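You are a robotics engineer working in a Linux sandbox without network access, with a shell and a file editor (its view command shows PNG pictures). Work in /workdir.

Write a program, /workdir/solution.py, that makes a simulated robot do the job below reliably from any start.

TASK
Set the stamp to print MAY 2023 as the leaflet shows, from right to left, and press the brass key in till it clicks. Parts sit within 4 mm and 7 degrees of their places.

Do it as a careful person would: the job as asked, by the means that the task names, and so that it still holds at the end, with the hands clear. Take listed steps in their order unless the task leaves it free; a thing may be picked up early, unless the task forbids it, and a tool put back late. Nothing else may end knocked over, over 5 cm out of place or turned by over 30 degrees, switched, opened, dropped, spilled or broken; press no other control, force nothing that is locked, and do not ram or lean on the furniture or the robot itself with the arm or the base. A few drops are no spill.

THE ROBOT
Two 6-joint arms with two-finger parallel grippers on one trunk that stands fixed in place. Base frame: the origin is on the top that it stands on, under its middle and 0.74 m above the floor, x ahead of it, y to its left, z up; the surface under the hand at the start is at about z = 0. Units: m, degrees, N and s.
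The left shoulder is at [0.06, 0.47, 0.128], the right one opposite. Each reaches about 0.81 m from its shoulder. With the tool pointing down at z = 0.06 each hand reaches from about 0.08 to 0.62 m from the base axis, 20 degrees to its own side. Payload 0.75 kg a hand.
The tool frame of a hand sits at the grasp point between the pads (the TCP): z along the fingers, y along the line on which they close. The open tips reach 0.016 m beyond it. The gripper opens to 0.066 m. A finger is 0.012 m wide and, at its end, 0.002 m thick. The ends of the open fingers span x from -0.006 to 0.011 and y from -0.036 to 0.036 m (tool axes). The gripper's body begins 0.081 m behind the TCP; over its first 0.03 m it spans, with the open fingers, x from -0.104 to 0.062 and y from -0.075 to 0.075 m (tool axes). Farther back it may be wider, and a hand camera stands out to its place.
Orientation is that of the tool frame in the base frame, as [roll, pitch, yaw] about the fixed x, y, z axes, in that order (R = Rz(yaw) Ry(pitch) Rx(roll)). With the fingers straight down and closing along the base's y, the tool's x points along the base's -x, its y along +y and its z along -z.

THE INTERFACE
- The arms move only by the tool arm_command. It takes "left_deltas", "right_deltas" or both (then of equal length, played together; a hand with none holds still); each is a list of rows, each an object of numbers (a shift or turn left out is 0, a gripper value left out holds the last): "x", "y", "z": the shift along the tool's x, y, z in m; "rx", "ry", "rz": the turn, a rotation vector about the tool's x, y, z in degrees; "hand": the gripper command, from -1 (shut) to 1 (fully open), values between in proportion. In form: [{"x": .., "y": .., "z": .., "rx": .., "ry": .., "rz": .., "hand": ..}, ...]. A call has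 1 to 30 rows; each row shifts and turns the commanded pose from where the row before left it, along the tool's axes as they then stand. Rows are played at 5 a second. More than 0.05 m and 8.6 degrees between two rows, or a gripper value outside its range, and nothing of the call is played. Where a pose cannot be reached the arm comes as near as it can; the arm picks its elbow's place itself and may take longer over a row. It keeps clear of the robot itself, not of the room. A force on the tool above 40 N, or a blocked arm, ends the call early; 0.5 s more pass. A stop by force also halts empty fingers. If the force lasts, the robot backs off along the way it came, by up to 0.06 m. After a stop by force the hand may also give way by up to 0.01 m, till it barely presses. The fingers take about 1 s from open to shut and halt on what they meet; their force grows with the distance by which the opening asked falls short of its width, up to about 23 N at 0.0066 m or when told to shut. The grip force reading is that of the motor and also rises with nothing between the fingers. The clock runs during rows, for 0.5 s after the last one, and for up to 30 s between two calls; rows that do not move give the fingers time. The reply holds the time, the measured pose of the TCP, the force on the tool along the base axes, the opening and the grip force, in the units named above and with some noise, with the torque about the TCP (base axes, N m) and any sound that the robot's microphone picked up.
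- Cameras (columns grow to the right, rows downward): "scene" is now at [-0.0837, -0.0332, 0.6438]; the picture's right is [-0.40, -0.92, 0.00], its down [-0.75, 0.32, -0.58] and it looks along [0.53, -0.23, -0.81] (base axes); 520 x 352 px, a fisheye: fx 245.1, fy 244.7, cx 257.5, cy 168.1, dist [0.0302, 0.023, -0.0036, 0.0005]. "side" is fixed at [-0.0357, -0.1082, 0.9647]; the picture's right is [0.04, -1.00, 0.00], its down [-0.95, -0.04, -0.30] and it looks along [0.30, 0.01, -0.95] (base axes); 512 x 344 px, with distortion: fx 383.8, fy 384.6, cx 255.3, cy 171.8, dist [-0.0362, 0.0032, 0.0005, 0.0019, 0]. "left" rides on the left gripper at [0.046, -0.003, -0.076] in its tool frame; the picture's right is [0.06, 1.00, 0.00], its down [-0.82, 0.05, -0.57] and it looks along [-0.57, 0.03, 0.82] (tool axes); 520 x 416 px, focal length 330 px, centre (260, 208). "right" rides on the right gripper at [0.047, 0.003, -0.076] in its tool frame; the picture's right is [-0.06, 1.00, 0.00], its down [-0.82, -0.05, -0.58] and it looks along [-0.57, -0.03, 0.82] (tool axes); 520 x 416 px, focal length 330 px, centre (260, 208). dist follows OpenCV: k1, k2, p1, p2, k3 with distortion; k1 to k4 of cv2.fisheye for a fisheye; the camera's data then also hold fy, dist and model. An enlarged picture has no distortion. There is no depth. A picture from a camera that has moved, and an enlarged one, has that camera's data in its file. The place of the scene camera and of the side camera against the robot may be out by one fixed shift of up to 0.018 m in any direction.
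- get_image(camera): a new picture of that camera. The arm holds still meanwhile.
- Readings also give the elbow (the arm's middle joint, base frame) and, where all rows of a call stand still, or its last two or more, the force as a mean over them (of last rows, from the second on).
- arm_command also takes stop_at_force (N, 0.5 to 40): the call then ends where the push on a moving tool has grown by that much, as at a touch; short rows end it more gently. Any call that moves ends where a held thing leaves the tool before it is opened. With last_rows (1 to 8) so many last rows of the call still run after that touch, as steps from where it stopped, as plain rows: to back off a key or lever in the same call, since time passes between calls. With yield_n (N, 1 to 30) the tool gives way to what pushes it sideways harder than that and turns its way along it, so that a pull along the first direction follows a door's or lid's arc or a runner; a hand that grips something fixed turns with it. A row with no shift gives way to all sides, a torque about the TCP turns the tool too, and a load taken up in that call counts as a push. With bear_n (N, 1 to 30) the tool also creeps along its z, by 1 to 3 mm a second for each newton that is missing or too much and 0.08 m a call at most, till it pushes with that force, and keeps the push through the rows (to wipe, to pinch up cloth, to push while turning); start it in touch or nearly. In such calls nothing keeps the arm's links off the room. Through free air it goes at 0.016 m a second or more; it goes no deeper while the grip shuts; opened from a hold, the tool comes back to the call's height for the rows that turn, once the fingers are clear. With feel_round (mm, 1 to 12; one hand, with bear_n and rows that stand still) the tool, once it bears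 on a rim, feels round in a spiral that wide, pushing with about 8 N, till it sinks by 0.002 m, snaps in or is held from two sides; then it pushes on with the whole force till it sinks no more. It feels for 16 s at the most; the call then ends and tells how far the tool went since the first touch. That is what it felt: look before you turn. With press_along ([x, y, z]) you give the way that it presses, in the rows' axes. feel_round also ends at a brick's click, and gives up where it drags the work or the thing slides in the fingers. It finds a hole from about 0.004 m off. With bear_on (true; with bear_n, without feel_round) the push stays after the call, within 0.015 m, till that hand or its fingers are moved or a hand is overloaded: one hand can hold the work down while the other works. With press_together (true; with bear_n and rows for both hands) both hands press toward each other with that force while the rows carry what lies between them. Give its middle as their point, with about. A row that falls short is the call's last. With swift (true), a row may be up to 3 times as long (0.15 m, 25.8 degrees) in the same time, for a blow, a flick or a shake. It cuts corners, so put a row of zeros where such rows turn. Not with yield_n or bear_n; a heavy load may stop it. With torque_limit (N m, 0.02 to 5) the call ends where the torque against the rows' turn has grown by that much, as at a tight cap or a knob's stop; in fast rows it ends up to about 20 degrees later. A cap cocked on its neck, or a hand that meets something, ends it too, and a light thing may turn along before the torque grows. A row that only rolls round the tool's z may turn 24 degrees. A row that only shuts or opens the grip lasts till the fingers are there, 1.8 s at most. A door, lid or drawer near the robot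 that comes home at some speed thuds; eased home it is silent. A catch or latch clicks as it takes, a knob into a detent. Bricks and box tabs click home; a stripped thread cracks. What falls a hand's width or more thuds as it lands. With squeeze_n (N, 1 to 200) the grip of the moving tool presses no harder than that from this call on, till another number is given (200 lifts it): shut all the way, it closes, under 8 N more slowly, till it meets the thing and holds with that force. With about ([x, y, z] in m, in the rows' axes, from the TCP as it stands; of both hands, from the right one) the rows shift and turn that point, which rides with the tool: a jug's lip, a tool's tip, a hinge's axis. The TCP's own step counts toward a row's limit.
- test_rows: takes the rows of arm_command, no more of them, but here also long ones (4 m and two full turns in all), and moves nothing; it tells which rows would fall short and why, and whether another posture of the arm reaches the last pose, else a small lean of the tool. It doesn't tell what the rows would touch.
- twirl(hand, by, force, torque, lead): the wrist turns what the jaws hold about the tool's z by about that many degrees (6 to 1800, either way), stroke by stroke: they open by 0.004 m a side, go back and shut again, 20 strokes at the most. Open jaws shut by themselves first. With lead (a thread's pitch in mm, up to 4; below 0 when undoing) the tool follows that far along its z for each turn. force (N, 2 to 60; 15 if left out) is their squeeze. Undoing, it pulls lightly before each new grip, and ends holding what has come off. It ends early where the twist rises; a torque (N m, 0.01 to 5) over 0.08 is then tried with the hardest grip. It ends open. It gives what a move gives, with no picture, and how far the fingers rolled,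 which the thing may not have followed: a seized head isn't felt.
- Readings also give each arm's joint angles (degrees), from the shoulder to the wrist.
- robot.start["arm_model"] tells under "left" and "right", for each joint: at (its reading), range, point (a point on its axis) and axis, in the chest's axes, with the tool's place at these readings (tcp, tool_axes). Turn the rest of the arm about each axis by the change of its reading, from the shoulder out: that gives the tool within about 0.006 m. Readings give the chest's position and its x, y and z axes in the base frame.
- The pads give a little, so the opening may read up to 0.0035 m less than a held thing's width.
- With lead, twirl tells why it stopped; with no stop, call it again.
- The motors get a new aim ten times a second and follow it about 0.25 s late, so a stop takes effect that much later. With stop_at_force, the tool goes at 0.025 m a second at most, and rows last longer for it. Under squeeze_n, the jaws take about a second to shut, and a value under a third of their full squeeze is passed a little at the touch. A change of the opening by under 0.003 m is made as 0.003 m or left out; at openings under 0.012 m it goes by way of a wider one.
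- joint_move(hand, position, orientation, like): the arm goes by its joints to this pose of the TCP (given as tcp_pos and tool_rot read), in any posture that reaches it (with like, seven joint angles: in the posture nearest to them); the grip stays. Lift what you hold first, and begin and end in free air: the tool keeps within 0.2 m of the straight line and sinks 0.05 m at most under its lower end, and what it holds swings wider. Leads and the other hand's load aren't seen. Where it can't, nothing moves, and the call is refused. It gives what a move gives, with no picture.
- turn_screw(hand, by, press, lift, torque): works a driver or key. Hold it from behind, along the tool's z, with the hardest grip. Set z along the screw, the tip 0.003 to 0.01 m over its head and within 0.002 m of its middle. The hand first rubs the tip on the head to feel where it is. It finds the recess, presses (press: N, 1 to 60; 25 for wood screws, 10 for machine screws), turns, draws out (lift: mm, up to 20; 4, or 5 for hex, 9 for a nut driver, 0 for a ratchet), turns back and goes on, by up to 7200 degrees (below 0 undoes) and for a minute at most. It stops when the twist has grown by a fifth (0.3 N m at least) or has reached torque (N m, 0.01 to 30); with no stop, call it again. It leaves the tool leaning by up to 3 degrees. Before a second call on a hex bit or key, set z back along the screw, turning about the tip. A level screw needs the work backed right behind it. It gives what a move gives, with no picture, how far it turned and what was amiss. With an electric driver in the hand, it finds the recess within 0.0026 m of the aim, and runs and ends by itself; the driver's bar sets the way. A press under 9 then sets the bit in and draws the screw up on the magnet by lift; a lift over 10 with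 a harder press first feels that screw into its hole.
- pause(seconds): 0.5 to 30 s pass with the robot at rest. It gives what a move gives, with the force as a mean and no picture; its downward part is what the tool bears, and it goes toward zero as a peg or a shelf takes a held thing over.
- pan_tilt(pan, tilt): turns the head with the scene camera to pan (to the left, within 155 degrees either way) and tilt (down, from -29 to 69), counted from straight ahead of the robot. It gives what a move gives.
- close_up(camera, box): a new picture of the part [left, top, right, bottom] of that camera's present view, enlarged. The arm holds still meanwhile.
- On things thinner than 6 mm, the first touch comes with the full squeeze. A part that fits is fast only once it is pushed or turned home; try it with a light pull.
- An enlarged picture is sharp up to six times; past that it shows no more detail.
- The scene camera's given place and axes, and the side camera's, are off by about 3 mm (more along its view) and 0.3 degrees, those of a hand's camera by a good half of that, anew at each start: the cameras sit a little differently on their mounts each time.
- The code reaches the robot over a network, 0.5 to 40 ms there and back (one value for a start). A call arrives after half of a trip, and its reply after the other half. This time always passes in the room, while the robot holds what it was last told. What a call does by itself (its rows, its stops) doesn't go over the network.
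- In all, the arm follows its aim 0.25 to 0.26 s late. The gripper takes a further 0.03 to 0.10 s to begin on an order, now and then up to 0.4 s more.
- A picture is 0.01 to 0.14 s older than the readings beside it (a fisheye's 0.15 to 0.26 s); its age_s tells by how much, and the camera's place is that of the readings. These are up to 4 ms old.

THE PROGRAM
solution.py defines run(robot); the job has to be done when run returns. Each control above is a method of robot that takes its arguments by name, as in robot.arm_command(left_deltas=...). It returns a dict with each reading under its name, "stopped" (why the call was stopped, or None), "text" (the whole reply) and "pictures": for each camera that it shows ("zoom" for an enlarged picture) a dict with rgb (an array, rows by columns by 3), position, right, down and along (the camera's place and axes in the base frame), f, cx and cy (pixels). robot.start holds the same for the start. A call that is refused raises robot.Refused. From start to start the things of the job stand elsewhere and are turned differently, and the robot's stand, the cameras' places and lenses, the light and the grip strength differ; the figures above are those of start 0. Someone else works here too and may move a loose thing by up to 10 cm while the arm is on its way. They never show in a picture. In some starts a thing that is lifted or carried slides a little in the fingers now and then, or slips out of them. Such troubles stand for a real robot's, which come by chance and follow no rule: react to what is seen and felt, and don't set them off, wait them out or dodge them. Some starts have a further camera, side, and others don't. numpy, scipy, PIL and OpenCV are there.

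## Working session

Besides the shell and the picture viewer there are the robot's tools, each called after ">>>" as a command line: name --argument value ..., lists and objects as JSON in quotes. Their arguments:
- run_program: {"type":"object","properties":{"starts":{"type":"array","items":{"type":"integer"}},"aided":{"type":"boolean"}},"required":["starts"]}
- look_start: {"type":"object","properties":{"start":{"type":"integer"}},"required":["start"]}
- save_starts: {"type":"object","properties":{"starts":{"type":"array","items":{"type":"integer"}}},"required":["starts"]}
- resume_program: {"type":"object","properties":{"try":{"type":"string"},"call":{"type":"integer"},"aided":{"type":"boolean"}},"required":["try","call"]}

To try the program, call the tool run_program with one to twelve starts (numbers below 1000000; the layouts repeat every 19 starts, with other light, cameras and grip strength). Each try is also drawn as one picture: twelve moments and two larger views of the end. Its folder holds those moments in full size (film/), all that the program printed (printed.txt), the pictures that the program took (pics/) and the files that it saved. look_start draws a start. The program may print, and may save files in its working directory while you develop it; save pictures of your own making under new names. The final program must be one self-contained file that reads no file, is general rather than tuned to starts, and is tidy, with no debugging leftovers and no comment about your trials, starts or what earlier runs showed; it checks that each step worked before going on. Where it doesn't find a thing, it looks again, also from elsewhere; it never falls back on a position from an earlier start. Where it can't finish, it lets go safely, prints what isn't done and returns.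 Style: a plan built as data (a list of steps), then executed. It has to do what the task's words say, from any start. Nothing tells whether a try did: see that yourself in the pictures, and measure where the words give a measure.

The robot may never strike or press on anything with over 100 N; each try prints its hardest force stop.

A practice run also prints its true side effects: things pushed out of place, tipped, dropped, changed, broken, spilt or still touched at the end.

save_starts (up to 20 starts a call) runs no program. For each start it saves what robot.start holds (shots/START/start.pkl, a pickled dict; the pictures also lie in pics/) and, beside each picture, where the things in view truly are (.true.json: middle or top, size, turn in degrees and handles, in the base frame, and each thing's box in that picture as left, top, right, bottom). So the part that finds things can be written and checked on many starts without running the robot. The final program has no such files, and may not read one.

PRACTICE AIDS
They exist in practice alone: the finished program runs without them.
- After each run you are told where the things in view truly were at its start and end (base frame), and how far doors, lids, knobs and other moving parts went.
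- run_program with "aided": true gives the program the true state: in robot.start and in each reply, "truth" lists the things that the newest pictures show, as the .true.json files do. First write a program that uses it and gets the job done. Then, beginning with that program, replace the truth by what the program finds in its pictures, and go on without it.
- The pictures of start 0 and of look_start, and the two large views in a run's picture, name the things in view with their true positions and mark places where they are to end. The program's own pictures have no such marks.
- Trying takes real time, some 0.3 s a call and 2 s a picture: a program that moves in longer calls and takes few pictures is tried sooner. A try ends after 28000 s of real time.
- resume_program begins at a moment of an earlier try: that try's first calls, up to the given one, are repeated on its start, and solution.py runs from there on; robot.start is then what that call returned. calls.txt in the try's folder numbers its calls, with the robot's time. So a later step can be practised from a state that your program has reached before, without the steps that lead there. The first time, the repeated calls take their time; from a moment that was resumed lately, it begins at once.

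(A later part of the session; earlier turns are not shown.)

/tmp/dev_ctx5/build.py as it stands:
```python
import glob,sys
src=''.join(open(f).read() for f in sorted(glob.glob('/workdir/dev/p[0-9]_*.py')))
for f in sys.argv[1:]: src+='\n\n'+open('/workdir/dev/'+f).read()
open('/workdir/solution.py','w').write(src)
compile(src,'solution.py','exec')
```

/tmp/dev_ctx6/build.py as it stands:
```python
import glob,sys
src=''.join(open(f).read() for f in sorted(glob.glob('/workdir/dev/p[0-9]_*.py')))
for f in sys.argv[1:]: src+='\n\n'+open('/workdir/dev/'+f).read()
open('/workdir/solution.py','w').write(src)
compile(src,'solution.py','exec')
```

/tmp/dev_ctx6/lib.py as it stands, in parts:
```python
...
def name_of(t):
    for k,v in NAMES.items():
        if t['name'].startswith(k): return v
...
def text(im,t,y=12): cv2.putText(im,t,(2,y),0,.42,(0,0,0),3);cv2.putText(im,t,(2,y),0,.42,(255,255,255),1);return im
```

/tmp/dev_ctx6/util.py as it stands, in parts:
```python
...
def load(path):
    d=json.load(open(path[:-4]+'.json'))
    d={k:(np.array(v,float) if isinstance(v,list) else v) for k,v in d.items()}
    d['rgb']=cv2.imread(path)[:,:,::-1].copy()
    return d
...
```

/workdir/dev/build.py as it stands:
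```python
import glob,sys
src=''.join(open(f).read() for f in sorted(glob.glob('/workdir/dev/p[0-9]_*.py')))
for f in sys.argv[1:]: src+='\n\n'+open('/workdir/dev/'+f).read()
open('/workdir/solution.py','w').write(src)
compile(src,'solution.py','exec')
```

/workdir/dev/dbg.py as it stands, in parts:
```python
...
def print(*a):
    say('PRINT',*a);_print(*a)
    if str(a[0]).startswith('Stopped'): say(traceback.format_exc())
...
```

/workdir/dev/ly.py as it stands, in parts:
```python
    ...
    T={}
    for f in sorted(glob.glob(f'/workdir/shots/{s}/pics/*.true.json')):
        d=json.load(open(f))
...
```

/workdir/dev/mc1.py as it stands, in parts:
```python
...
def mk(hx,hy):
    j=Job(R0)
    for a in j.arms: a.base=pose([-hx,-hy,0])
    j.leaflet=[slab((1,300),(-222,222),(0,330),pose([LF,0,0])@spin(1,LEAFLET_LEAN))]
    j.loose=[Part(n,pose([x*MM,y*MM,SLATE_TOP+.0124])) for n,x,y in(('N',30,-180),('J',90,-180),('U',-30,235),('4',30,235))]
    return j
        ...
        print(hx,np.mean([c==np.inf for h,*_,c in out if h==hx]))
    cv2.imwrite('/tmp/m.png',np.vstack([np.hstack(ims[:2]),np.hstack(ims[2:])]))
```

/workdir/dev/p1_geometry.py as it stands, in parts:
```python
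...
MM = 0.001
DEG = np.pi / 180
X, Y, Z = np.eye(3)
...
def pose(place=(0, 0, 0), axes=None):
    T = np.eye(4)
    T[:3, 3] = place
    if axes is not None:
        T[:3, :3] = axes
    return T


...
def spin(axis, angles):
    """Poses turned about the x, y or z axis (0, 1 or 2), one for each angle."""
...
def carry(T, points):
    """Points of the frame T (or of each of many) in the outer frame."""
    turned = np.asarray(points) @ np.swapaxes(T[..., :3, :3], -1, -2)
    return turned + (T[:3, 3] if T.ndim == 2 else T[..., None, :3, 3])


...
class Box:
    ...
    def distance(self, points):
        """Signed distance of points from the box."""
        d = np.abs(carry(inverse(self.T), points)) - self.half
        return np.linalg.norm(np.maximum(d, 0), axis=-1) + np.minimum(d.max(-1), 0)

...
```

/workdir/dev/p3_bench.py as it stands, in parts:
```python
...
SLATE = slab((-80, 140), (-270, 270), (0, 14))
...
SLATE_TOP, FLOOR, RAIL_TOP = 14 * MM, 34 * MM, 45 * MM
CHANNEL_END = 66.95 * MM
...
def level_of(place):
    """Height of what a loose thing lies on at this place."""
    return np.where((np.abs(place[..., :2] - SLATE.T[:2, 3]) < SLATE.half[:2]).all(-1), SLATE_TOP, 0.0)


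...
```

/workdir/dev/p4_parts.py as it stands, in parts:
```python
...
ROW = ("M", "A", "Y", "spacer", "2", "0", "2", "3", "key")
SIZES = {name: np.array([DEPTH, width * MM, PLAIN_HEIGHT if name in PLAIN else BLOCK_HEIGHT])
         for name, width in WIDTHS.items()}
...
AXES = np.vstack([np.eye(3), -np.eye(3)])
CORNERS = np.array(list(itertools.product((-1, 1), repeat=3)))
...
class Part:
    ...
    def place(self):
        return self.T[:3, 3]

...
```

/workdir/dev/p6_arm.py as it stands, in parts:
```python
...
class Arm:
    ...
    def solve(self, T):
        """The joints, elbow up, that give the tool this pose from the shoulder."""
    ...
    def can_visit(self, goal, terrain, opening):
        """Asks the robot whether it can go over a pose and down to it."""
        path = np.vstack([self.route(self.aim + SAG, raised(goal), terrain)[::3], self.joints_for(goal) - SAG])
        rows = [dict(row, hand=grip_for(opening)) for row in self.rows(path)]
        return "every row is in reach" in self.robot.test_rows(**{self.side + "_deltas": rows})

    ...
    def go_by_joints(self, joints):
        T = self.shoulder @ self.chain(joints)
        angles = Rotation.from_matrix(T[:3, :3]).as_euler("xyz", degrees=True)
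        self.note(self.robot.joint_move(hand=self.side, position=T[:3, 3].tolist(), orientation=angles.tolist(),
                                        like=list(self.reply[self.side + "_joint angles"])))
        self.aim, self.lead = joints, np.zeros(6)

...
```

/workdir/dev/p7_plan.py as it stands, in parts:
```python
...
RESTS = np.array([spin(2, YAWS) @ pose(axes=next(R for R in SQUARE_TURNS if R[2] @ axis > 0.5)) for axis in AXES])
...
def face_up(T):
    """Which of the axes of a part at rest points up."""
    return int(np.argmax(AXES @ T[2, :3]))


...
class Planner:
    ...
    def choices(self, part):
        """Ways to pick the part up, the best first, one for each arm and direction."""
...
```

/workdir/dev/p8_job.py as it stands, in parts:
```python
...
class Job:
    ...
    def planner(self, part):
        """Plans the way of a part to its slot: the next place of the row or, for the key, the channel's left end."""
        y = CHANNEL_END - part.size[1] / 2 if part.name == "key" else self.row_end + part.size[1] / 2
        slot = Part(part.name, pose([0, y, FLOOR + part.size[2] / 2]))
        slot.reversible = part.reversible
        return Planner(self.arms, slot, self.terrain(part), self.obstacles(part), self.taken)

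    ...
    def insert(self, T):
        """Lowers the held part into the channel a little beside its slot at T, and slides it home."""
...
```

```bash
cd /workdir/dev; cat > x4.py <<'EOF'
def dump_state(job,part,fn):
    pickle.dump(dict(arms=[{k:v for k,v in a.__dict__.items() if k not in('robot','sightings','reply')} for a in job.arms],
        leaflet=[(b.T,b.half) for b in job.leaflet],loose=[p.__dict__ for p in job.loose],placed=[p.__dict__ for p in job.placed],part=part.__dict__),open(fn,'wb'))
_missed=Job.missed
def missed_(job,part,why):
    dump_state(job,part,f"state{STATE['n']}.pkl")
    if 'reach' in why: raise KeyboardInterrupt('dumped')
    return _missed(job,part,why)
Job.missed=missed_
EOF
python3 build.py dbg.py x4.py; cat p1_geometry.py
```

```text
# ---------------------------------------------------------------- geometry

MM = 0.001
DEG = np.pi / 180
X, Y, Z = np.eye(3)
inverse = np.linalg.inv


def pose(place=(0, 0, 0), axes=None):
    T = np.eye(4)
    T[:3, 3] = place
    if axes is not None:
        T[:3, :3] = axes
    return T


def turn(vector):
    return cv2.Rodrigues(np.array(vector, float))[0]


def turn_vector(R):
    return Rotation.from_matrix(R).as_rotvec()


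def spin(axis, angles):
    """Poses turned about the x, y or z axis (0, 1 or 2), one for each angle."""
    T = np.tile(np.eye(4), np.shape(angles) + (1, 1))
    i, j = (axis + 1) % 3, (axis + 2) % 3
    T[..., i, i] = T[..., j, j] = np.cos(angles)
    T[..., j, i], T[..., i, j] = np.sin(angles), -np.sin(angles)
    return T


def carry(T, points):
    """Points of the frame T (or of each of many) in the outer frame."""
    turned = np.asarray(points) @ np.swapaxes(T[..., :3, :3], -1, -2)
    return turned + (T[:3, 3] if T.ndim == 2 else T[..., None, :3, 3])


def shifted(T, by):
    return pose(by) @ T


def nudged(T, twist):
    """T shifted, and turned about its own origin, along the outer axes."""
    return pose(T[:3, 3] + twist[:3], turn(twist[3:]) @ T[:3, :3])


def twist_between(A, B):
    """The twist that nudges A to B."""
    return np.r_[B[:3, 3] - A[:3, 3], turn_vector(B[:3, :3] @ A[:3, :3].T)]


def unit(v):
    return v / np.maximum(np.linalg.norm(v, axis=-1, keepdims=True), 1e-12)


def lever(offset):
    """Takes a twist about one point to the same twist about a point at this offset."""
    A = np.eye(6)
    A[:3, 3:] = np.cross(np.eye(3), offset).T
    return A


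def spread(mm, degrees):
    """Covariance of a twist from its standard deviations."""
    return np.diag(np.r_[np.ones(3) * mm * MM, np.ones(3) * degrees * DEG] ** 2)


def penalty(value, least, ample):
    """A cost that is 0 from ample upward, 1 at least and endless below that."""
    return np.where(value < least, np.inf, np.maximum((ample - value) / (ample - least), 0) ** 2)


class Box:
    def __init__(self, T, size):
        self.T, self.half = T, np.array(size, float) / 2

    def moved(self, T):
        return Box(T @ self.T, 2 * self.half)

    def distance(self, points):
        """Signed distance of points from the box."""
        d = np.abs(carry(inverse(self.T), points)) - self.half
        return np.linalg.norm(np.maximum(d, 0), axis=-1) + np.minimum(d.max(-1), 0)

    def crossing(self, starts, ends, grow=0.0):
        """At which fractions of the way from starts to ends a line enters and leaves the box."""
        back = inverse(self.T)
        origin = carry(back, starts)
        rays = carry(back, ends) - origin
        rays[np.abs(rays) < 1e-9] = 1e-9
        a, b = (-self.half - grow - origin) / rays, (self.half + grow - origin) / rays
        return np.minimum(a, b).max(-1), np.maximum(a, b).min(-1)

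    def hides(self, eye, points):
        """Which points lie behind or in the box, seen from the eye."""
        enter, leave = self.crossing(eye, points, -0.4 * MM)
        return (enter < leave) & (enter < 1) & (leave > 0)

    def height_over(self, ground):
        """The height of the box's top over points of the table, or 0 beside it."""
        enter, leave = self.crossing(ground, ground + Z)
        return np.where(enter < leave, leave, 0)

    def corners(self):
        return carry(self.T, np.array(list(itertools.product((-1, 1), repeat=3))) * self.half)


def slab(x, y, z, T=np.eye(4)):
    """The box that spans these ranges (in mm) of the frame T."""
    span = np.array([x, y, z], float) * MM
    return Box(T @ pose(span.mean(1)), np.abs(span[:, 1] - span[:, 0]))
```

>>> run_program --starts '[1002]'

```text
start 1002: the program ran to its end; ended at 1305 s after 1020 calls; force stops 0; side effects: none; picture: runs/035_start1002/film.png
truly, at the start (base frame, m): letter m block middle [0.301, -0.086, 0.027], turned 62.0 degrees; letter a block middle [0.375, -0.2, 0.01], turned 113.0 degrees; letter y block middle [0.088, -0.039, 0.008], turned 119.0 degrees; blank spacer middle [0.272, 0.027, 0.025], turned 97.0 degrees; figure two block middle [0.278, -0.362, 0.007], turned 110.0 degrees; figure zero block middle [0.361, -0.153, 0.007], turned 146.0 degrees; figure two block middle [0.104, 0.107, 0.007], turned -84.0 degrees; figure three block middle [0.378, 0.082, 0.01], turned 96.0 degrees; locking key middle [0.193, -0.387, 0.007], turned -17.0 degrees; letter j block middle [0.29, -0.255, 0.027], turned -89.0 degrees; cloth middle [0.336, 0.675, 0.019], its own corners [[0.415, 0.665, 0.001], [0.371, 0.584, 0.003], [0.228, 0.609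, 0.022], [0.36, 0.732, 0.003]], 23% lying open; letter n block middle [0.23, -0.255, 0.027], turned -91.0 degrees; ink pad block middle [0.16, 0.672, 0.013], turned -90.0 degrees; stamp leaflet middle [0.498, -0.089, 0.133], turned -87.0 degrees; figure four block middle [0.23, 0.16, 0.027], turned -92.0 degrees; red ink pad lid middle [0.075, 0.597, 0.008], turned -73.0 degrees
truly, at the end (base frame, m): letter m block middle [0.199, -0.131, 0.047], turned -90.0 degrees; letter a block middle [0.199, -0.112, 0.047], turned -90.0 degrees; letter y block middle [0.199, -0.095, 0.047], turned -90.0 degrees; blank spacer middle [0.199, -0.082, 0.045], turned -90.0 degrees; figure two block middle [0.199, -0.071, 0.047], turned -90.0 degrees; figure zero block middle [0.199, -0.057, 0.047], turned 90.0 degrees; figure two block middle [0.199, -0.043, 0.047], turned -90.0 degrees; figure three block middle [0.199, -0.03, 0.047], turned -90.0 degrees; locking key middle [0.2, -0.016, 0.045], turned -90.0 degrees; letter j block middle [0.29, -0.255, 0.027], turned -89.0 degrees; letter n block middle [0.23, -0.255, 0.027], turned -91.0 degrees; cloth middle [0.336, 0.675, 0.019], its own corners [[0.415, 0.665, 0.001], [0.371, 0.584, 0.003], [0.228, 0.609, 0.022], [0.36, 0.732, 0.003]], 23% lying open; red ink pad lid middle [0.075, 0.597, 0.008], turned -73.0 degrees; ink pad block middle [0.16, 0.672, 0.013], turned -90.0 degrees; figure four block middle [0.23, 0.16, 0.027], turned -92.0 degrees; letter u block middle [0.17, 0.16, 0.027], turned -87.0 degrees
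the M is not where it was; looking again
The key does not click; turning it over
The stamp is set to MAY 2023 and locked.
sim 1305 calls 1020 real 1848 cpu 153 MB 395
```

```bash
cd /workdir/dev; python3 build.py; grep -v "  held\|  settle\|  locate\|  lower" ../runs/035_start1002/dbg.txt | cut -c1-220 | head -70
```

```text
[25s #31] calibrated left [ 0.8  0.   0.3 -2.9  1.5 -1.4] [-9.  -1.  -0.5 -0.1 -0.1  0. ] [-1.4  0.5  3.9  0.  -0.   0.1]
[56s #51] calibrated right [-0.7  0.2 -0.   2.1  1.5 -0.6] [-10.9  -4.4  -1.    0.3  -0.   -0. ] [ 0.2 -0.7  3.4  0.  -0.   0.1]
[60s #60] survey M(101,-11|1.37) 4(30,236|0.92) N(30,-180|1.29) U(-30,235|1.22) J(90,-180|0.85) 3~(178,157|0.54) key~(-7,-312|0.82) Y~(-96,182|0.55) Y~(76,-285|0.44) Y~(-112,37|0.56) A~(175,-126|0.78) spacer(72,102|0.49)
[78s #64] inspect right M -> M 1.25 up [ 0. -0.  1.] [101.  -11.5  26.4] moved [-0.3 -0.6 -0. ] {} 
[85s #70] PRINT the M is not where it was; looking again
[90s #80] survey M(108,62|1.37) 4(30,236|0.90) N(30,-180|1.28) U(-30,235|1.21) J(90,-180|0.91) 2~(178,156|0.51) key~(-7,-312|0.77) Y~(-96,182|0.56) 2~(78,-287|0.46) 0~(-111,36|0.55) A~(175,-126|0.80) spacer(72,102|0.49) 
[125s #85] inspect right M -> M 1.27 up [-0. -0.  1.] [107.9  61.6  26.4] moved [ 0.1 -0.2 -0. ] {} 
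[135s #94]   shut right 0.019 25.1
[159s #117] CHECK M 1.6 [ -0.4 -54.1  46.4] 
[167s #122] inspect right A -> A 0.71 up [1. 0. 0.] [ 174.7 -126.5    9.9] moved [-0.7 -0.9 -0.1] {'U': -0.05, '4': -0.05, 'Y': -0.0, '3': -0.25, 'J': -0.3, 'M': -0.34, 'N': -0.35, '2': -0.22, '0': -0.19} 
[180s #131]   shut right 0.0165 25.1
[203s #152] inspect right A -> A 1.11 up [1. 0. 0.] [90.   0.4 24. ] moved [ 0.   0.4 -0. ] {} 
[214s #161]   shut right 0.0164 24.8
[241s #182] inspect right A -> A 1.21 up [0. 0. 1.] [89.4 -0.7 26.4] moved [-0.6 -0.7 -0. ] {} 
[252s #191]   shut right 0.019 24.5
[272s #213] CHECK A 1.27 [ -0.3 -37.7  46.4] 
[281s #218] inspect left Y -> 0 0.64 up [ 0. -1.  0.] [-95.4 182.1   7. ] moved [ 1.   0.5 -1.2] {'U': -0.37, 'A': -0.32, '4': -0.25, '3': -0.06, 'Y': -0.2, 'J': -0.13, '2': -0.01} 
[293s #227]   shut left 0.019 24.8
[333s #251] inspect right 0 -> Y 1.04 up [-0. -1.  0.] [-112.    36.7    8.2] moved [-0.5  0.3  1.2] {'4': -0.05, 'A': -0.24, 'U': -0.29} 
[343s #260]   shut right 0.0189 25.2
[378s #283] inspect right Y -> Y 1.22 up [-0.  1.  0.] [120.  -39.1  22.2] moved [ 0.   0.9 -0. ] {} 
[396s #298]   shut right 0.0189 24.7
[424s #319] inspect right Y -> Y 1.2 up [ 0. -0.  1.] [119.6 -41.4  26.4] moved [-0.4 -1.4 -0. ] {} 
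[434s #328]   shut right 0.019 25.2
[459s #351] CHECK Y 1.43 [ -0.4 -19.3  46.4] 
[467s #356] inspect right spacer -> spacer 0.61 up [0. 0. 1.] [ 72.5 102.2  24.5] moved [ 0.6  0.1 -0. ] {} 
[478s #366]   shut right 0.0189 24.9
[499s #387] inspect right spacer -> spacer 0.61 up [0. 0. 1.] [   0.4 -129.7   24.5] moved [ 0.4  0.3 -0. ] {} 
[509s #396]   shut right 0.0189 25.2
[534s #419] CHECK spacer 0.61 [-0.3 -7.4 44.5] 
[543s #425] inspect left 2 -> 3 0.79 up [ 1.  0. -0.] [177.9 157.   10. ] moved [-0.2  0.6 -0. ] {'J': -0.05, '2': -0.24} 
[557s #434]   shut left 0.0115 24.9
[587s #457] inspect right 2 -> 2 1.13 up [-0.  1.  0.] [  78.1 -287.7    6.7] moved [ 0.3 -1.  -0. ] {'3': -0.34} 
[601s #466]   shut right 0.0189 25.0
[628s #487] inspect right 2 -> 2 0.86 up [ 0. -0.  1.] [119.1 -40.9  26.4] moved [-0.9 -0.9 -0. ] {} 
[638s #496]   shut right 0.0189 24.8
[662s #518] CHECK 2 1.16 [-0.2  6.2 46.4] 
[672s #524] inspect right 0 -> 0 0.85 up [-0.  1.  0.] [161.2 -78.2   7. ] moved [-0.2 -0.2 -0. ] {'2': -0.35} 
[683s #533]   shut right 0.0189 25.1
[704s #554] inspect right 0 -> 2 0.78 up [ 0. -1. -0.] [90.8  0.2 20.8] moved [ 0.8  0.2 -0.2] {'4': -0.32, '3': -0.28, 'Y': -0.24, 'J': -0.37} 
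[708s #558] inspect right 0 -> 0 1.1 up [0. 1. 0.] [  79.8 -109.5   21. ] moved [-0.2  0.5 -0. ] {} 
[720s #567]   shut right 0.019 24.6
[748s #588] inspect right 0 -> 0 1.02 up [0. 0. 1.] [  -0.8 -130.4   26.4] moved [-0.8 -0.4  0. ] {} 
[760s #597]   shut right 0.019 25.2
[790s #623] CHECK 0 1.14 [-0.4 18.1 46.4] 
[801s #629] inspect right 2 -> 2 0.82 up [ 0. -1. -0.] [90.7  0.4 20.8] moved [-0.   0.1  0. ] {'4': -0.38, 'Y': -0.3, '3': -0.3, 'J': -0.38} 
[814s #640]   shut right 0.019 25.2
[841s #663] inspect right 2 -> 2 1.03 up [ 0. -0.  1.] [  46.2 -248.7   26.4] moved [-3.8  1.3  0. ] {} 
[852s #673]   shut right 0.019 24.5
[875s #696] CHECK 2 1.13 [-0.2 32.3 46.4] 
[886s #702] inspect right 3 -> 3 0.88 up [1. 0. 0.] [ 79.8 120.3  24. ] moved [-0.2  0.3 -0. ] {'J': -0.26, '2': -0.36} 
[898s #712]   shut right 0.0115 25.3
[931s #734] inspect right 3 -> 3 0.95 up [0. 0. 1.] [90.1  0.3 26.4] moved [0.1 0.3 0. ] {'J': -0.28} 
[942s #743]   shut right 0.0189 25.0
[970s #768] CHECK 3 1.15 [-0.3 45.6 46.4] 
[982s #774] inspect right key -> key 0.82 up [ 0. -1.  0.] [  -6.9 -312.6    7. ] moved [-0.4 -0.3 -0. ] {} 
[994s #784]   shut right 0.019 25.1
[1032s #809] inspect left key -> key 0.67 up [-0.  0. -1.] [ 48.7 140.5  24.5] moved [-1.3  0.5 -0. ] {} 
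[1048s #818]   shut left 0.019 24.9
[1070s #842] CHECK key 0.6 [-0.3 61.4 44.5] 
[1072s #845]   shut left 0.0 19.2
[1079s #852]   bear [ 0.1  0.2 -0.5  0.   0.  -0.2] F [ 2.3 -5.3 15.2]
[1080s #853]   bear [ 0.   0.2 -0.4  0.1 -0.2  0.1] F [-0.9  4.4 10.1]
[1081s #854]   bear [ 0.   0.3 -0.5  0.1 -0.2  0.1] F [ 0.3 -3.3 19.5]
[1082s #855]   bear [ 0.1  0.2 -0.5 -0.1  0.1  0.1] F [-1.7  2.6 19.6]
[1083s #856]   bear [-0.1  0.3 -0.6  0.   0.1  0.1] F [ 1.1 -3.5 24. ]
[1084s #857]   bear [-0.2  0.3 -0.6  0.  -0.1 -0.1] F [ 3.7 -9.  30.5]
[1093s #863]   shut left 0.0 19.0
[1102s #871]   bear [ 0.4  0.4 -0.3 -0.  -0.1  0.3] F [-0.7  3.6  5.9]
[1103s #872]   bear [ 0.3  0.4 -0.4  0.1  0.  -0. ] F [ 0.2  1.1 10.9]
```

View /workdir/runs/035_start1002/film.png

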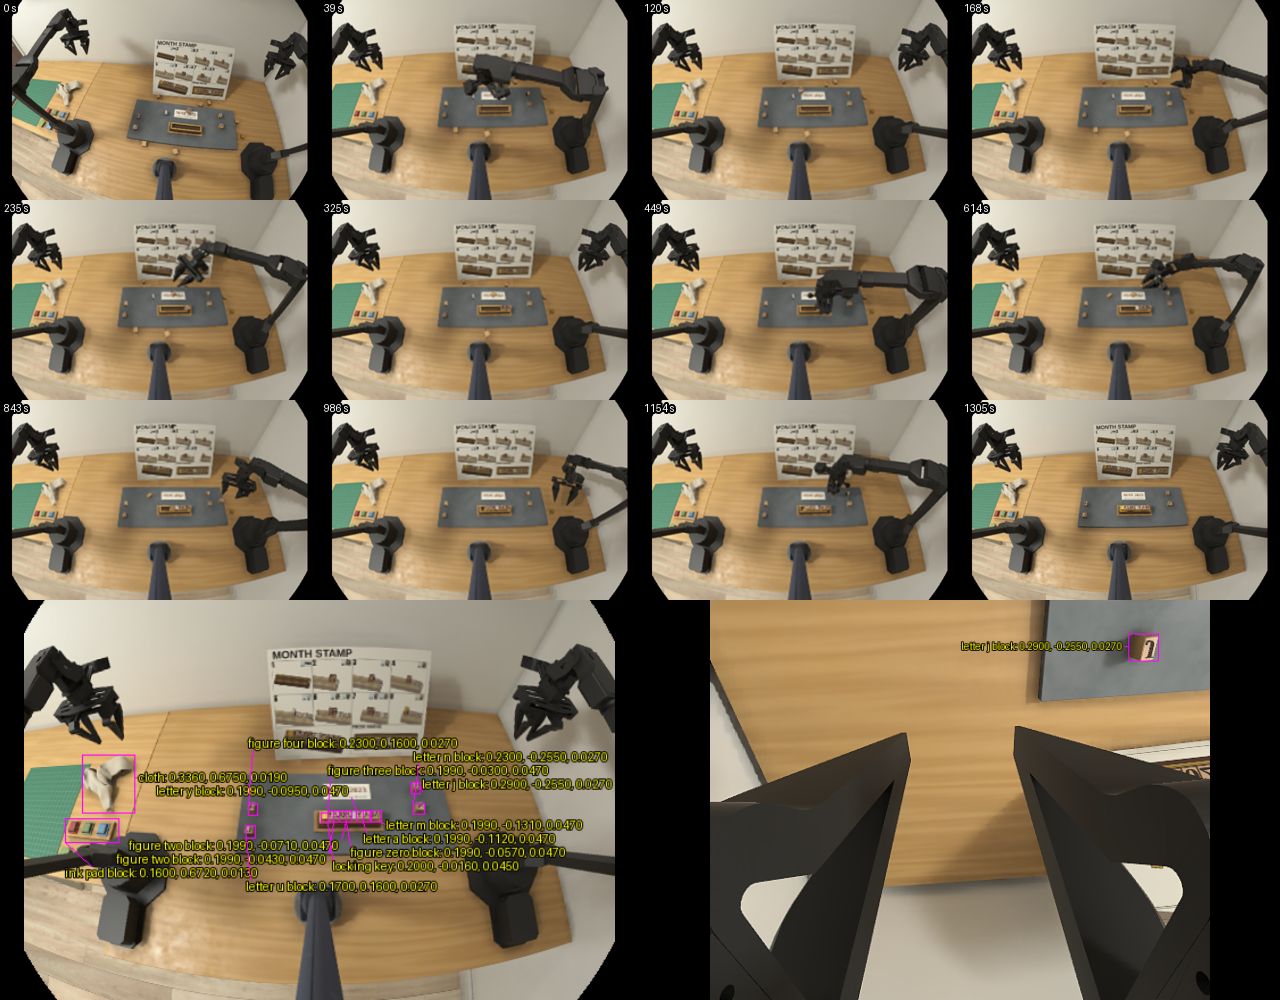

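```bash
cd /workdir/dev; cat > y1.py <<'EOF'
from mc1 import *
import pickle
L=pickle.load(open('/workdir/runs/035_start1002/log.pkl','rb'))
e=[e for e in L if 252<=e['n']<=262]
for x in e: print(x['n'],x['side'],x['tip'][:3,3]*1e3,x['tip'][:3,:3].round(2).tolist(),x['held'])
h=[x for x in e if x['held']][0]
T=h['tip']@h['held'][1];print(T)
pickle.dump(T,open('/tmp/Y.pkl','wb'))
j=mk(.2,-.075)
name='Y'
part=Part(name,T)
for w in (-3,-2,-1,0,1,2,3):
  for dx in (-10,0,10):
    for a in j.arms: a.errors[0]=w*DEG;a.errors[6]=dx*MM
    P=j.planner(part)
    cs=list(itertools.islice(P.choices(part),30))
    print(w,dx,[(c.arm.side[0],round(float(c.cost),1),round(np.arctan2((T@c.grip)[2,0],-(T@c.grip)[2,2])/DEG),round(c.opening*1e3)) for c in cs if c.cost<np.inf][:6])
EOF
timeout 550 python3 y1.py
```

```text
257 right [-113.76   36.22   37.53] [[0.82, 0.34, -0.47], [0.29, -0.94, -0.17], [-0.5, -0.0, -0.87]] None
261 right [-112.53   36.27    7.08] [[0.81, 0.34, -0.47], [0.29, -0.94, -0.17], [-0.5, -0.0, -0.86]] ('Y', array([[ 0.01,  0.5 , -0.86, -0.  ],
       [-1.  ,  0.  , -0.01, -0.  ],
       [-0.  ,  0.86,  0.5 , -0.  ],
       [ 0.  ,  0.  ,  0.  ,  1.  ]]))
[[-0.33 -0.   -0.94 -0.11]
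 [ 0.94  0.   -0.33  0.04]
 [ 0.   -1.   -0.    0.01]
 [ 0.    0.    0.    1.  ]]
-3 -10 [('l', 6.8, 20, 32), ('l', 6.8, -25, 32), ('l', 6.9, -20, 32), ('l', 7.1, -30, 32), ('l', 7.1, 15, 32), ('r', 9.6, -45, 30)]
-3 0 [('l', 6.9, -25, 32), ('l', 7.0, 20, 32), ('l', 7.1, -30, 32), ('l', 7.2, -20, 32)]
-3 10 [('l', 7.1, -25, 32), ('l', 7.1, -30, 32)]
-2 -10 [('l', 6.8, -25, 32), ('l', 7.0, 20, 32), ('l', 7.1, -30, 32), ('l', 7.1, -20, 32), ('r', 7.4, -30, 32), ('r', 8.9, -45, 37)]
-2 0 [('l', 7.0, -25, 32), ('l', 7.1, -30, 32), ('l', 7.3, 20, 32)]
-2 10 [('l', 7.1, -30, 32), ('l', 7.4, -25, 32)]
-1 -10 [('l', 7.0, -25, 32), ('l', 7.1, -30, 32), ('r', 7.2, -30, 32), ('l', 7.2, 20, 32), ('r', 8.4, -40, 37), ('r', 8.6, -45, 37)]
-1 0 [('l', 7.1, -30, 32), ('l', 7.3, -25, 32), ('r', 7.5, -30, 32), ('r', 9.5, -45, 30)]
-1 10 [('l', 7.3, -30, 32)]
0 -10 [('r', 7.1, -25, 32), ('r', 7.1, -30, 32), ('l', 7.1, -30, 32), ('l', 7.2, -25, 32), ('r', 8.0, -40, 37), ('r', 8.0, 35, 37)]
0 0 [('r', 7.2, -30, 32), ('l', 7.3, -30, 32), ('r', 8.9, -45, 37)]
0 10 [('r', 7.5, -30, 32), ('l', 7.6, -30, 32)]
1 -10 [('r', 6.9, -25, 32), ('r', 7.0, 20, 32), ('r', 7.1, -30, 32), ('r', 7.2, -20, 32), ('l', 7.2, -30, 32), ('r', 7.7, 35, 37)]
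1 0 [('r', 7.1, -30, 32), ('r', 7.1, -25, 32), ('l', 7.6, -30, 32), ('r', 8.3, -40, 37), ('r', 8.7, -45, 37)]
1 10 [('r', 7.2, -30, 32), ('r', 9.4, -45, 37)]
2 -10 [('r', 6.8, -25, 32), ('r', 6.8, 20, 32), ('r', 6.9, -20, 32), ('r', 7.1, -30, 32), ('r', 7.5, 30, 37), ('l', 7.5, -30, 32)]
2 0 [('r', 6.9, -25, 32), ('r', 7.1, 20, 32), ('r', 7.1, -30, 32), ('r', 7.3, -20, 32), ('r', 8.0, 35, 37), ('r', 8.0, -40, 37)]
2 10 [('r', 7.1, -30, 32), ('r', 7.2, -25, 32), ('r', 8.9, -40, 30), ('r', 8.9, -45, 37)]
3 -10 [('r', 6.8, -20, 32), ('r', 6.8, 20, 32), ('r', 6.8, -25, 32), ('r', 6.9, 15, 32), ('r', 7.1, -15, 32), ('r', 7.1, -30, 32)]
3 0 [('r', 6.8, -25, 32), ('r', 6.9, 20, 32), ('r', 7.0, -20, 32), ('r', 7.1, -30, 32), ('r', 7.7, 35, 37), ('r', 7.7, 30, 37)]
3 10 [('r', 7.0, -25, 32), ('r', 7.1, -30, 32), ('r', 7.1, 20, 32), ('r', 8.2, -40, 37), ('r', 8.5, 35, 37), ('r', 8.7, -45, 37)]
```

```bash
cd /workdir/dev; cat > y2.py <<'EOF'
from lib import *
import json
rows=[]
for s in range(19):
    seen={}
    for f in _g.glob(f'/workdir/shots/{s}/pics/*.true.json') if False else __import__('glob').glob(f'/workdir/shots/{s}/pics/*.true.json'):
        d=json.load(open(f))
        for t in (d if isinstance(d,list) else d.get('things',d.get('truth',[]))):
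            seen[(t['name'],tuple(t['centre']))]=t
    four=[t for t in seen.values() if 'four' in t['name']]
    h=np.array(four[0]['centre'][:2])-[.03,.235] if four else np.zeros(2)
    for t in seen.values():
        n=name_of(t)
        if n and n in ROW: rows.append((s,n,*t['centre'],t.get('tilt'),h[0],h[1]))
im=np.full((700,1200,3),255,np.uint8)
P=lambda x,y:(int(600-y*1e3),int(620-x*1e3))
for c,r in (((0,0),56),((.06,.47),104),((.06,-.47),104)): cv2.circle(im,P(*c),r,(0,0,0))
for s,n,x,y,z,tilt,hx,hy in rows:
    col={15:(255,0,255),20:(0,0,255),25:(0,160,0),30:(255,0,0)}.get(round(hx*100),(0,0,0))
    cv2.circle(im,P(x,y),5,col,-1 if z<.02 else 1);cv2.putText(im,str(s),P(x,y-.007),0,.3,col)
cv2.imwrite('/tmp/m.png',im)
for r in sorted(rows,key=lambda r:r[2])[:25]: print(r)
print(len(rows))
EOF
python3 y2.py
```

```text
(1, '0', 0.082, 0.061, 0.007, 90, np.float64(0.2), np.float64(-0.024999999999999994))
(4, 'spacer', 0.083, -0.095, 0.025, 0, np.float64(0.15), np.float64(-0.024999999999999994))
(16, '2', 0.084, -0.308, 0.007, 90, np.float64(0.2), np.float64(-0.024999999999999994))
(14, 'Y', 0.088, -0.039, 0.008, 90, np.float64(0.2), np.float64(-0.07499999999999998))
(13, '2', 0.089, -0.203, 0.013, 0, np.float64(0.2), np.float64(-0.024999999999999994))
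(13, 'spacer', 0.09, -0.077, 0.005, 90, np.float64(0.2), np.float64(-0.024999999999999994))
(6, 'A', 0.093, 0.089, 0.009, 90, np.float64(0.2), np.float64(-0.024999999999999994))
(17, 'A', 0.093, -0.021, 0.01, 90, np.float64(0.2), np.float64(-0.024999999999999994))
(4, 'M', 0.096, -0.048, 0.027, 0, np.float64(0.15), np.float64(-0.024999999999999994))
(14, '2', 0.104, 0.107, 0.007, 90, np.float64(0.2), np.float64(-0.07499999999999998))
(1, 'Y', 0.121, -0.17, 0.027, 0, np.float64(0.2), np.float64(-0.024999999999999994))
(8, '3', 0.125, -0.003, 0.027, 0, np.float64(0.2), np.float64(-0.024999999999999994))
(11, '2', 0.127, -0.104, 0.007, 90, np.float64(0.25), np.float64(-0.07499999999999998))
(17, 'key', 0.128, -0.287, 0.021, 90, np.float64(0.2), np.float64(-0.024999999999999994))
(13, 'key', 0.13, -0.131, 0.021, 90, np.float64(0.2), np.float64(-0.024999999999999994))
(16, 'Y', 0.13, 0.011, 0.027, 0, np.float64(0.2), np.float64(-0.024999999999999994))
(8, '2', 0.132, 0.134, 0.027, 0, np.float64(0.2), np.float64(-0.024999999999999994))
(10, '2', 0.132, -0.226, 0.01, 90, np.float64(0.25), np.float64(-0.024999999999999994))
(11, 'A', 0.136, -0.21, 0.013, 0, np.float64(0.25), np.float64(-0.07499999999999998))
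(6, 'Y', 0.137, -0.353, 0.013, 0, np.float64(0.2), np.float64(-0.024999999999999994))
(13, 'A', 0.137, 0.235, 0.027, 0, np.float64(0.2), np.float64(-0.024999999999999994))
(9, 'Y', 0.144, -0.111, 0.013, 0, np.float64(0.25), np.float64(-0.024999999999999994))
(8, '2', 0.145, 0.178, 0.027, 0, np.float64(0.2), np.float64(-0.024999999999999994))
(9, 'M', 0.146, 0.235, 0.011, 90, np.float64(0.25), np.float64(-0.024999999999999994))
(13, '0', 0.149, -0.321, 0.007, 90, np.float64(0.2), np.float64(-0.024999999999999994))
171
```

View /tmp/m.png

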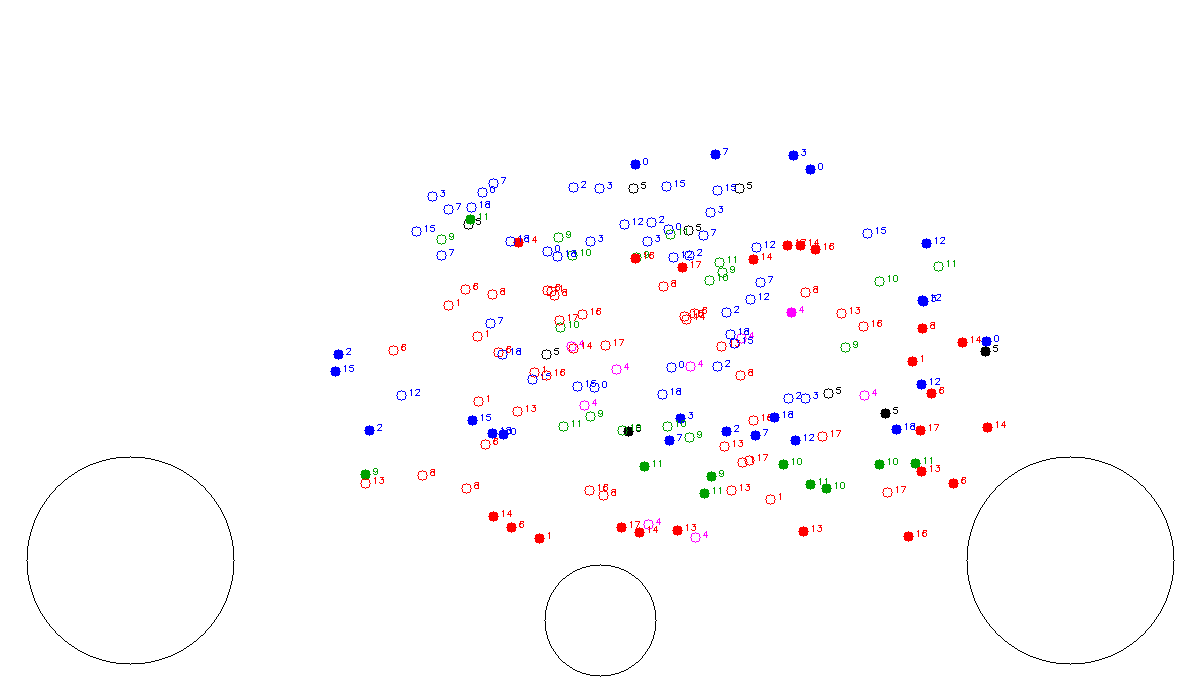

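```bash
cd /workdir/dev; grep -h calibrated ../runs/03*/dbg.txt ../runs/02[5-9]*/dbg.txt | python3 -c "
import sys,re,numpy as np
A=[]
for l in sys.stdin:
    m=re.findall(r'\[([-\d\. ]+)\]',l)
    A.append(np.concatenate([np.array(x.split(),float) for x in m]))
A=np.array(A);np.set_printoptions(precision=1,suppress=True,linewidth=200);print(len(A));print(A.mean(0));print(A.std(0));print(A.min(0));print(A.max(0))"
cat > y3.py <<'EOF'
from mc1 import *
import sys
def case(seed):
    rng=np.random.default_rng(seed)
    hx=rng.choice([.15,.2,.2,.2]);hy=rng.choice([-.025,-.025,-.075]);k=rng.integers(9)
    j=mk(hx,hy);name=ROW[k];y=-CHANNEL_END
    for a in j.arms: a.errors[:6]=rng.normal(0,1,6)*np.array([1.5,.5,.5,1.7,1.7,1.7])*DEG; a.fingers=a.fingers@pose([0,0,.0035])
    for n in ROW[:k]:
        j.placed.append(Part(n,pose([0,y+SIZES[n][1]/2,FLOOR+SIZES[n][2]/2])));y+=SIZES[n][1]+.1*MM
    P=j.planner(Part(name,pose([0,0,.5])));parts=[]
    while len(parts)<25:
        p=np.r_[rng.uniform(.08,.125)-hx,rng.uniform(-.34,.25)-hy,0]
        size=SIZES[name]
        face=rng.choice([2,1,4,0,3,1,4]) if level_of(p)==0 else rng.choice([2,2,2,2,1,4,0])
        T=spin(2,rng.uniform(0,6.3))@RESTS[face,0]
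        T[:3,3]=p+(level_of(p)+np.abs(AXES[face])@size/2)*Z
        part=Part(name,T);pts=carry(T,np.vstack([CORNERS,AXES])*size/2)
        if min(b.distance(pts).min() for b in P.obstacles)<10*MM or level_of(p)==0 and SLATE.distance(pts).min()<6*MM: continue
        if level_of(p)>0 and not (level_of(pts)>0).all(): continue
        parts.append(part)
    return hx,hy,j,P,parts
def one(seed):
    hx,hy,j,P,parts=case(seed);out=[]
    for part in parts:
        c=next(P.choices(part),None);out.append((seed,hx,hy,part.name,part.place[0]+hx,part.place[1]+hy,face_up(part.T),c.cost if c else np.inf))
    return out
if __name__=='__main__':
    with Pool(2) as P: out=sum(P.map(one,range(int(sys.argv[1]))),[])
    pickle.dump(out,open('/tmp/y3.pkl','wb'))
    ims=[]
    for hx in(.15,.2):
        im=np.full((160,1400,3),255,np.uint8)
        for s,h,hy,n,x,y,f,c in out:
            if h==hx: cv2.circle(im,(int(600-y*2e3),int(290-x*2e3)),5 if c==np.inf else 2,(0,0,255) if c==np.inf else (0,160,0),-1)
        cv2.line(im,(600,0),(600,160),0)
        ims.append(text(im,str(hx)))
        print(hx,np.mean([c==np.inf for _,h,*_,c in out if h==hx]),sum(h==hx for _,h,*_ in out))
    cv2.imwrite('/tmp/m.png',np.vstack(ims))
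EOF
time timeout 550 python3 y3.py 60
```

```text
80
[-0.1  0.2 -0.  -0.1  0.2 -0.   2.7 -1.8 -0.6  0.1 -0.1 -0.  -0.2 -0.1  1.9  0.   0.  -0. ]
[0.8 0.3 0.3 2.3 1.3 2.2 9.  9.9 0.8 0.2 0.2 0.  1.1 1.  2.  0.  0.  0.1]
[ -1.9  -0.5  -0.6  -5.6  -2.2  -3.9 -17.9 -16.6  -2.3  -0.4  -0.4  -0.1  -2.3  -1.9  -2.8   0.    0.   -0.3]
[ 2.   0.8  1.2  4.8  2.3  5.6 22.3 19.   2.3  0.5  0.5  0.1  2.8  2.5  6.9  0.1  0.   0.2]
0.15 0.25142857142857145 350
0.2 0.01652173913043478 1150
real	0m45.826s
user	1m23.139s
sys	0m5.742s
```

View /tmp/m.png

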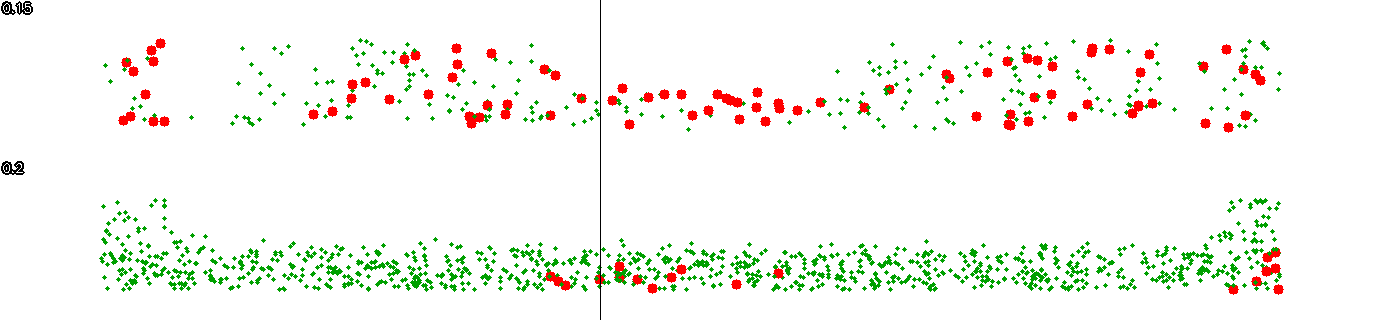

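```bash
cd /workdir/dev; cat > y4.py <<'EOF'
from mc1 import *
def one(a):
    hy,k,w=a
    j=mk(.15,hy);name=ROW[k];y=-CHANNEL_END
    for a,s in zip(j.arms,(-1,1)): a.errors[0]=s*w*DEG; a.fingers=a.fingers@pose([0,0,.002])
    for n in ROW[:k]:
        j.placed.append(Part(n,pose([0,y+SIZES[n][1]/2,FLOOR+SIZES[n][2]/2])));y+=SIZES[n][1]+.1*MM
    P=j.planner(Part(name,pose([0,0,.5])))
    out=[]
    for i in (0,1):
        c=P.insert[i]+P.hold+P.floor[2];d,o=np.unravel_index(c.argmin(),c.shape)
        t=P.slots[0]@P.grips[d,o]
        out.append(f"{c.min():5.1f}/{np.arccos(abs(t[2,2]))/DEG:2.0f}" if c.min()<np.inf else '   -    ')
    return ' '.join(out)
if __name__=='__main__':
  with Pool(2) as P:
    for hy in (-.025,-.075):
        for w in (0,1,2,3):
            print(hy,w,' | '.join(P.map(one,[(hy,k,w) for k in range(9)])))
EOF
time timeout 550 python3 y4.py; python3 - <<'EOF'
import pickle
s=pickle.load(open('/workdir/shots/0/start.pkl','rb'))
print(s['arm_model']['right'])
EOF
```

```text
-0.025 0   1.0/20    -     |   1.5/20    -     |   2.1/20   3.7/40 |    -       5.6/40 |    -       2.8/35 |    -       2.3/30 |    -       2.0/30 |    -       2.0/25 |    -       2.1/25
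-0.025 1   1.3/20    -     |   2.0/20    -     |   3.4/25    -     |    -       6.5/50 |    -       4.4/40 |    -       3.2/40 |    -       2.8/35 |    -       2.6/30 |    -       2.6/30
-0.025 2   1.9/20    -     |   3.6/25    -     |    -        -     |    -        -     |    -        -     |    -       5.6/50 |    -       3.6/40 |    -       3.3/40 |    -       3.2/35
-0.025 3   3.0/25    -     |    -        -     |    -        -     |    -        -     |    -        -     |    -        -     |    -        -     |    -       4.0/45 |    -       3.9/40
-0.075 0   0.6/ 5    -     |   0.8/10    -     |   1.1/15    -     |   3.6/10    -     |   1.9/15    -     |   2.2/15    -     |   3.1/20   3.7/40 |   4.3/20   3.3/40 |    -       3.2/35
-0.075 1   0.8/10    -     |   1.1/15    -     |   1.5/15    -     |    -        -     |   3.1/20    -     |   3.5/20    -     |    -        -     |    -       4.9/50 |    -       4.1/40
-0.075 2   0.9/15    -     |   1.3/20    -     |   2.0/20    -     |    -        -     |    -        -     |    -        -     |    -        -     |    -        -     |    -       5.8/50
-0.075 3   1.0/20    -     |   1.8/20    -     |   3.1/25    -     |    -        -     |    -        -     |    -        -     |    -        -     |    -        -     |    -        -    
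{'at': [39.99, 5.0, 0.0, 83.0, 0.01, 92.65, 39.86], 'range': [[-175.0, 175.0], [-104.0, 70.0], [0.0, 0.0], [2.0, 178.0], [-175.0, 175.0], [-105.0, 126.0], [-175.0, 175.0]], 'point': [[0.06, -0.47, -0.048], [0.06, -0.47, 0.0], [0.06, -0.47, 0.0], [0.1255, -0.4151, 0.2937], [0.2786, -0.2866, 0.3007], [0.3552, -0.2224, 0.3042], [0.3542, -0.2231, 0.1994]], 'axis': [[0.0, 0.0, 1.0], [-0.6427, 0.7661, 0.0], [0.0, 0.0, 0.0], [-0.6427, 0.7661, 0.0], [0.7657, 0.6423, 0.0349], [-0.6427, 0.7661, 0.0003], [-0.0089, -0.0071, -0.9999]], 'slides': [False, False, False, False, False, False, False], 'tcp': [0.3535, -0.2238, 0.1044], 'tool_axes': [[-1.0, -0.0015, 0.0081], [-0.0015, 1.0, -0.0071], [-0.0081, -0.0071, -0.9999]]}
real	0m40.618s
user	1m2.749s
sys	0m7.891s
```

```bash
cd /workdir/dev; cat > x5.py <<'EOF'
def run(robot):
    job=Job(robot)
    for arm in job.arms[::-1]: arm.go_by_joints(arm.rest)
    for arm in job.arms:
        s=-np.sign(arm.shoulder[1,3])
        def ok(q):
            path=np.linspace(arm.aim,np.r_[s*60*DEG,q[1]-15*DEG,q[2:]],6)[1:]
            path=np.vstack([path,np.linspace(path[-1],q,5)[1:]])
            r=robot.test_rows(**{arm.side+'_deltas':[dict(x,hand=0) for x in arm.rows(path)]})
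            r=r if isinstance(r,str) else r['text']
            return 'every row is in reach' in r,r
        cases=[(r,z,l,rl) for r in (.3,.38,.46) for z in (.06,.2) for l,rl in ((0,0),(30,0),(-30,0),(0,180))]
        if arm.side=='left': cases=cases[::5]
        for r,z,l,rl in cases:
            T=pose([r,0,z-.128])@spin(1,np.pi-l*DEG)@spin(2,(90-rl*.5)*DEG)
            q=arm.solve(T);lo,hi=70,100;why=''
            for _ in range(7):
                m=(lo+hi)/2;q[0]=s*m*DEG;g,t=ok(q)
                if g: lo=m
                else: hi=m;why=t
            print(arm.side,r,z,l,rl,np.round(q[1:]/DEG),round(lo,2),why[:230].replace('\n',' '))
EOF
python3 build.py x5.py
```

```text
(no output)
```

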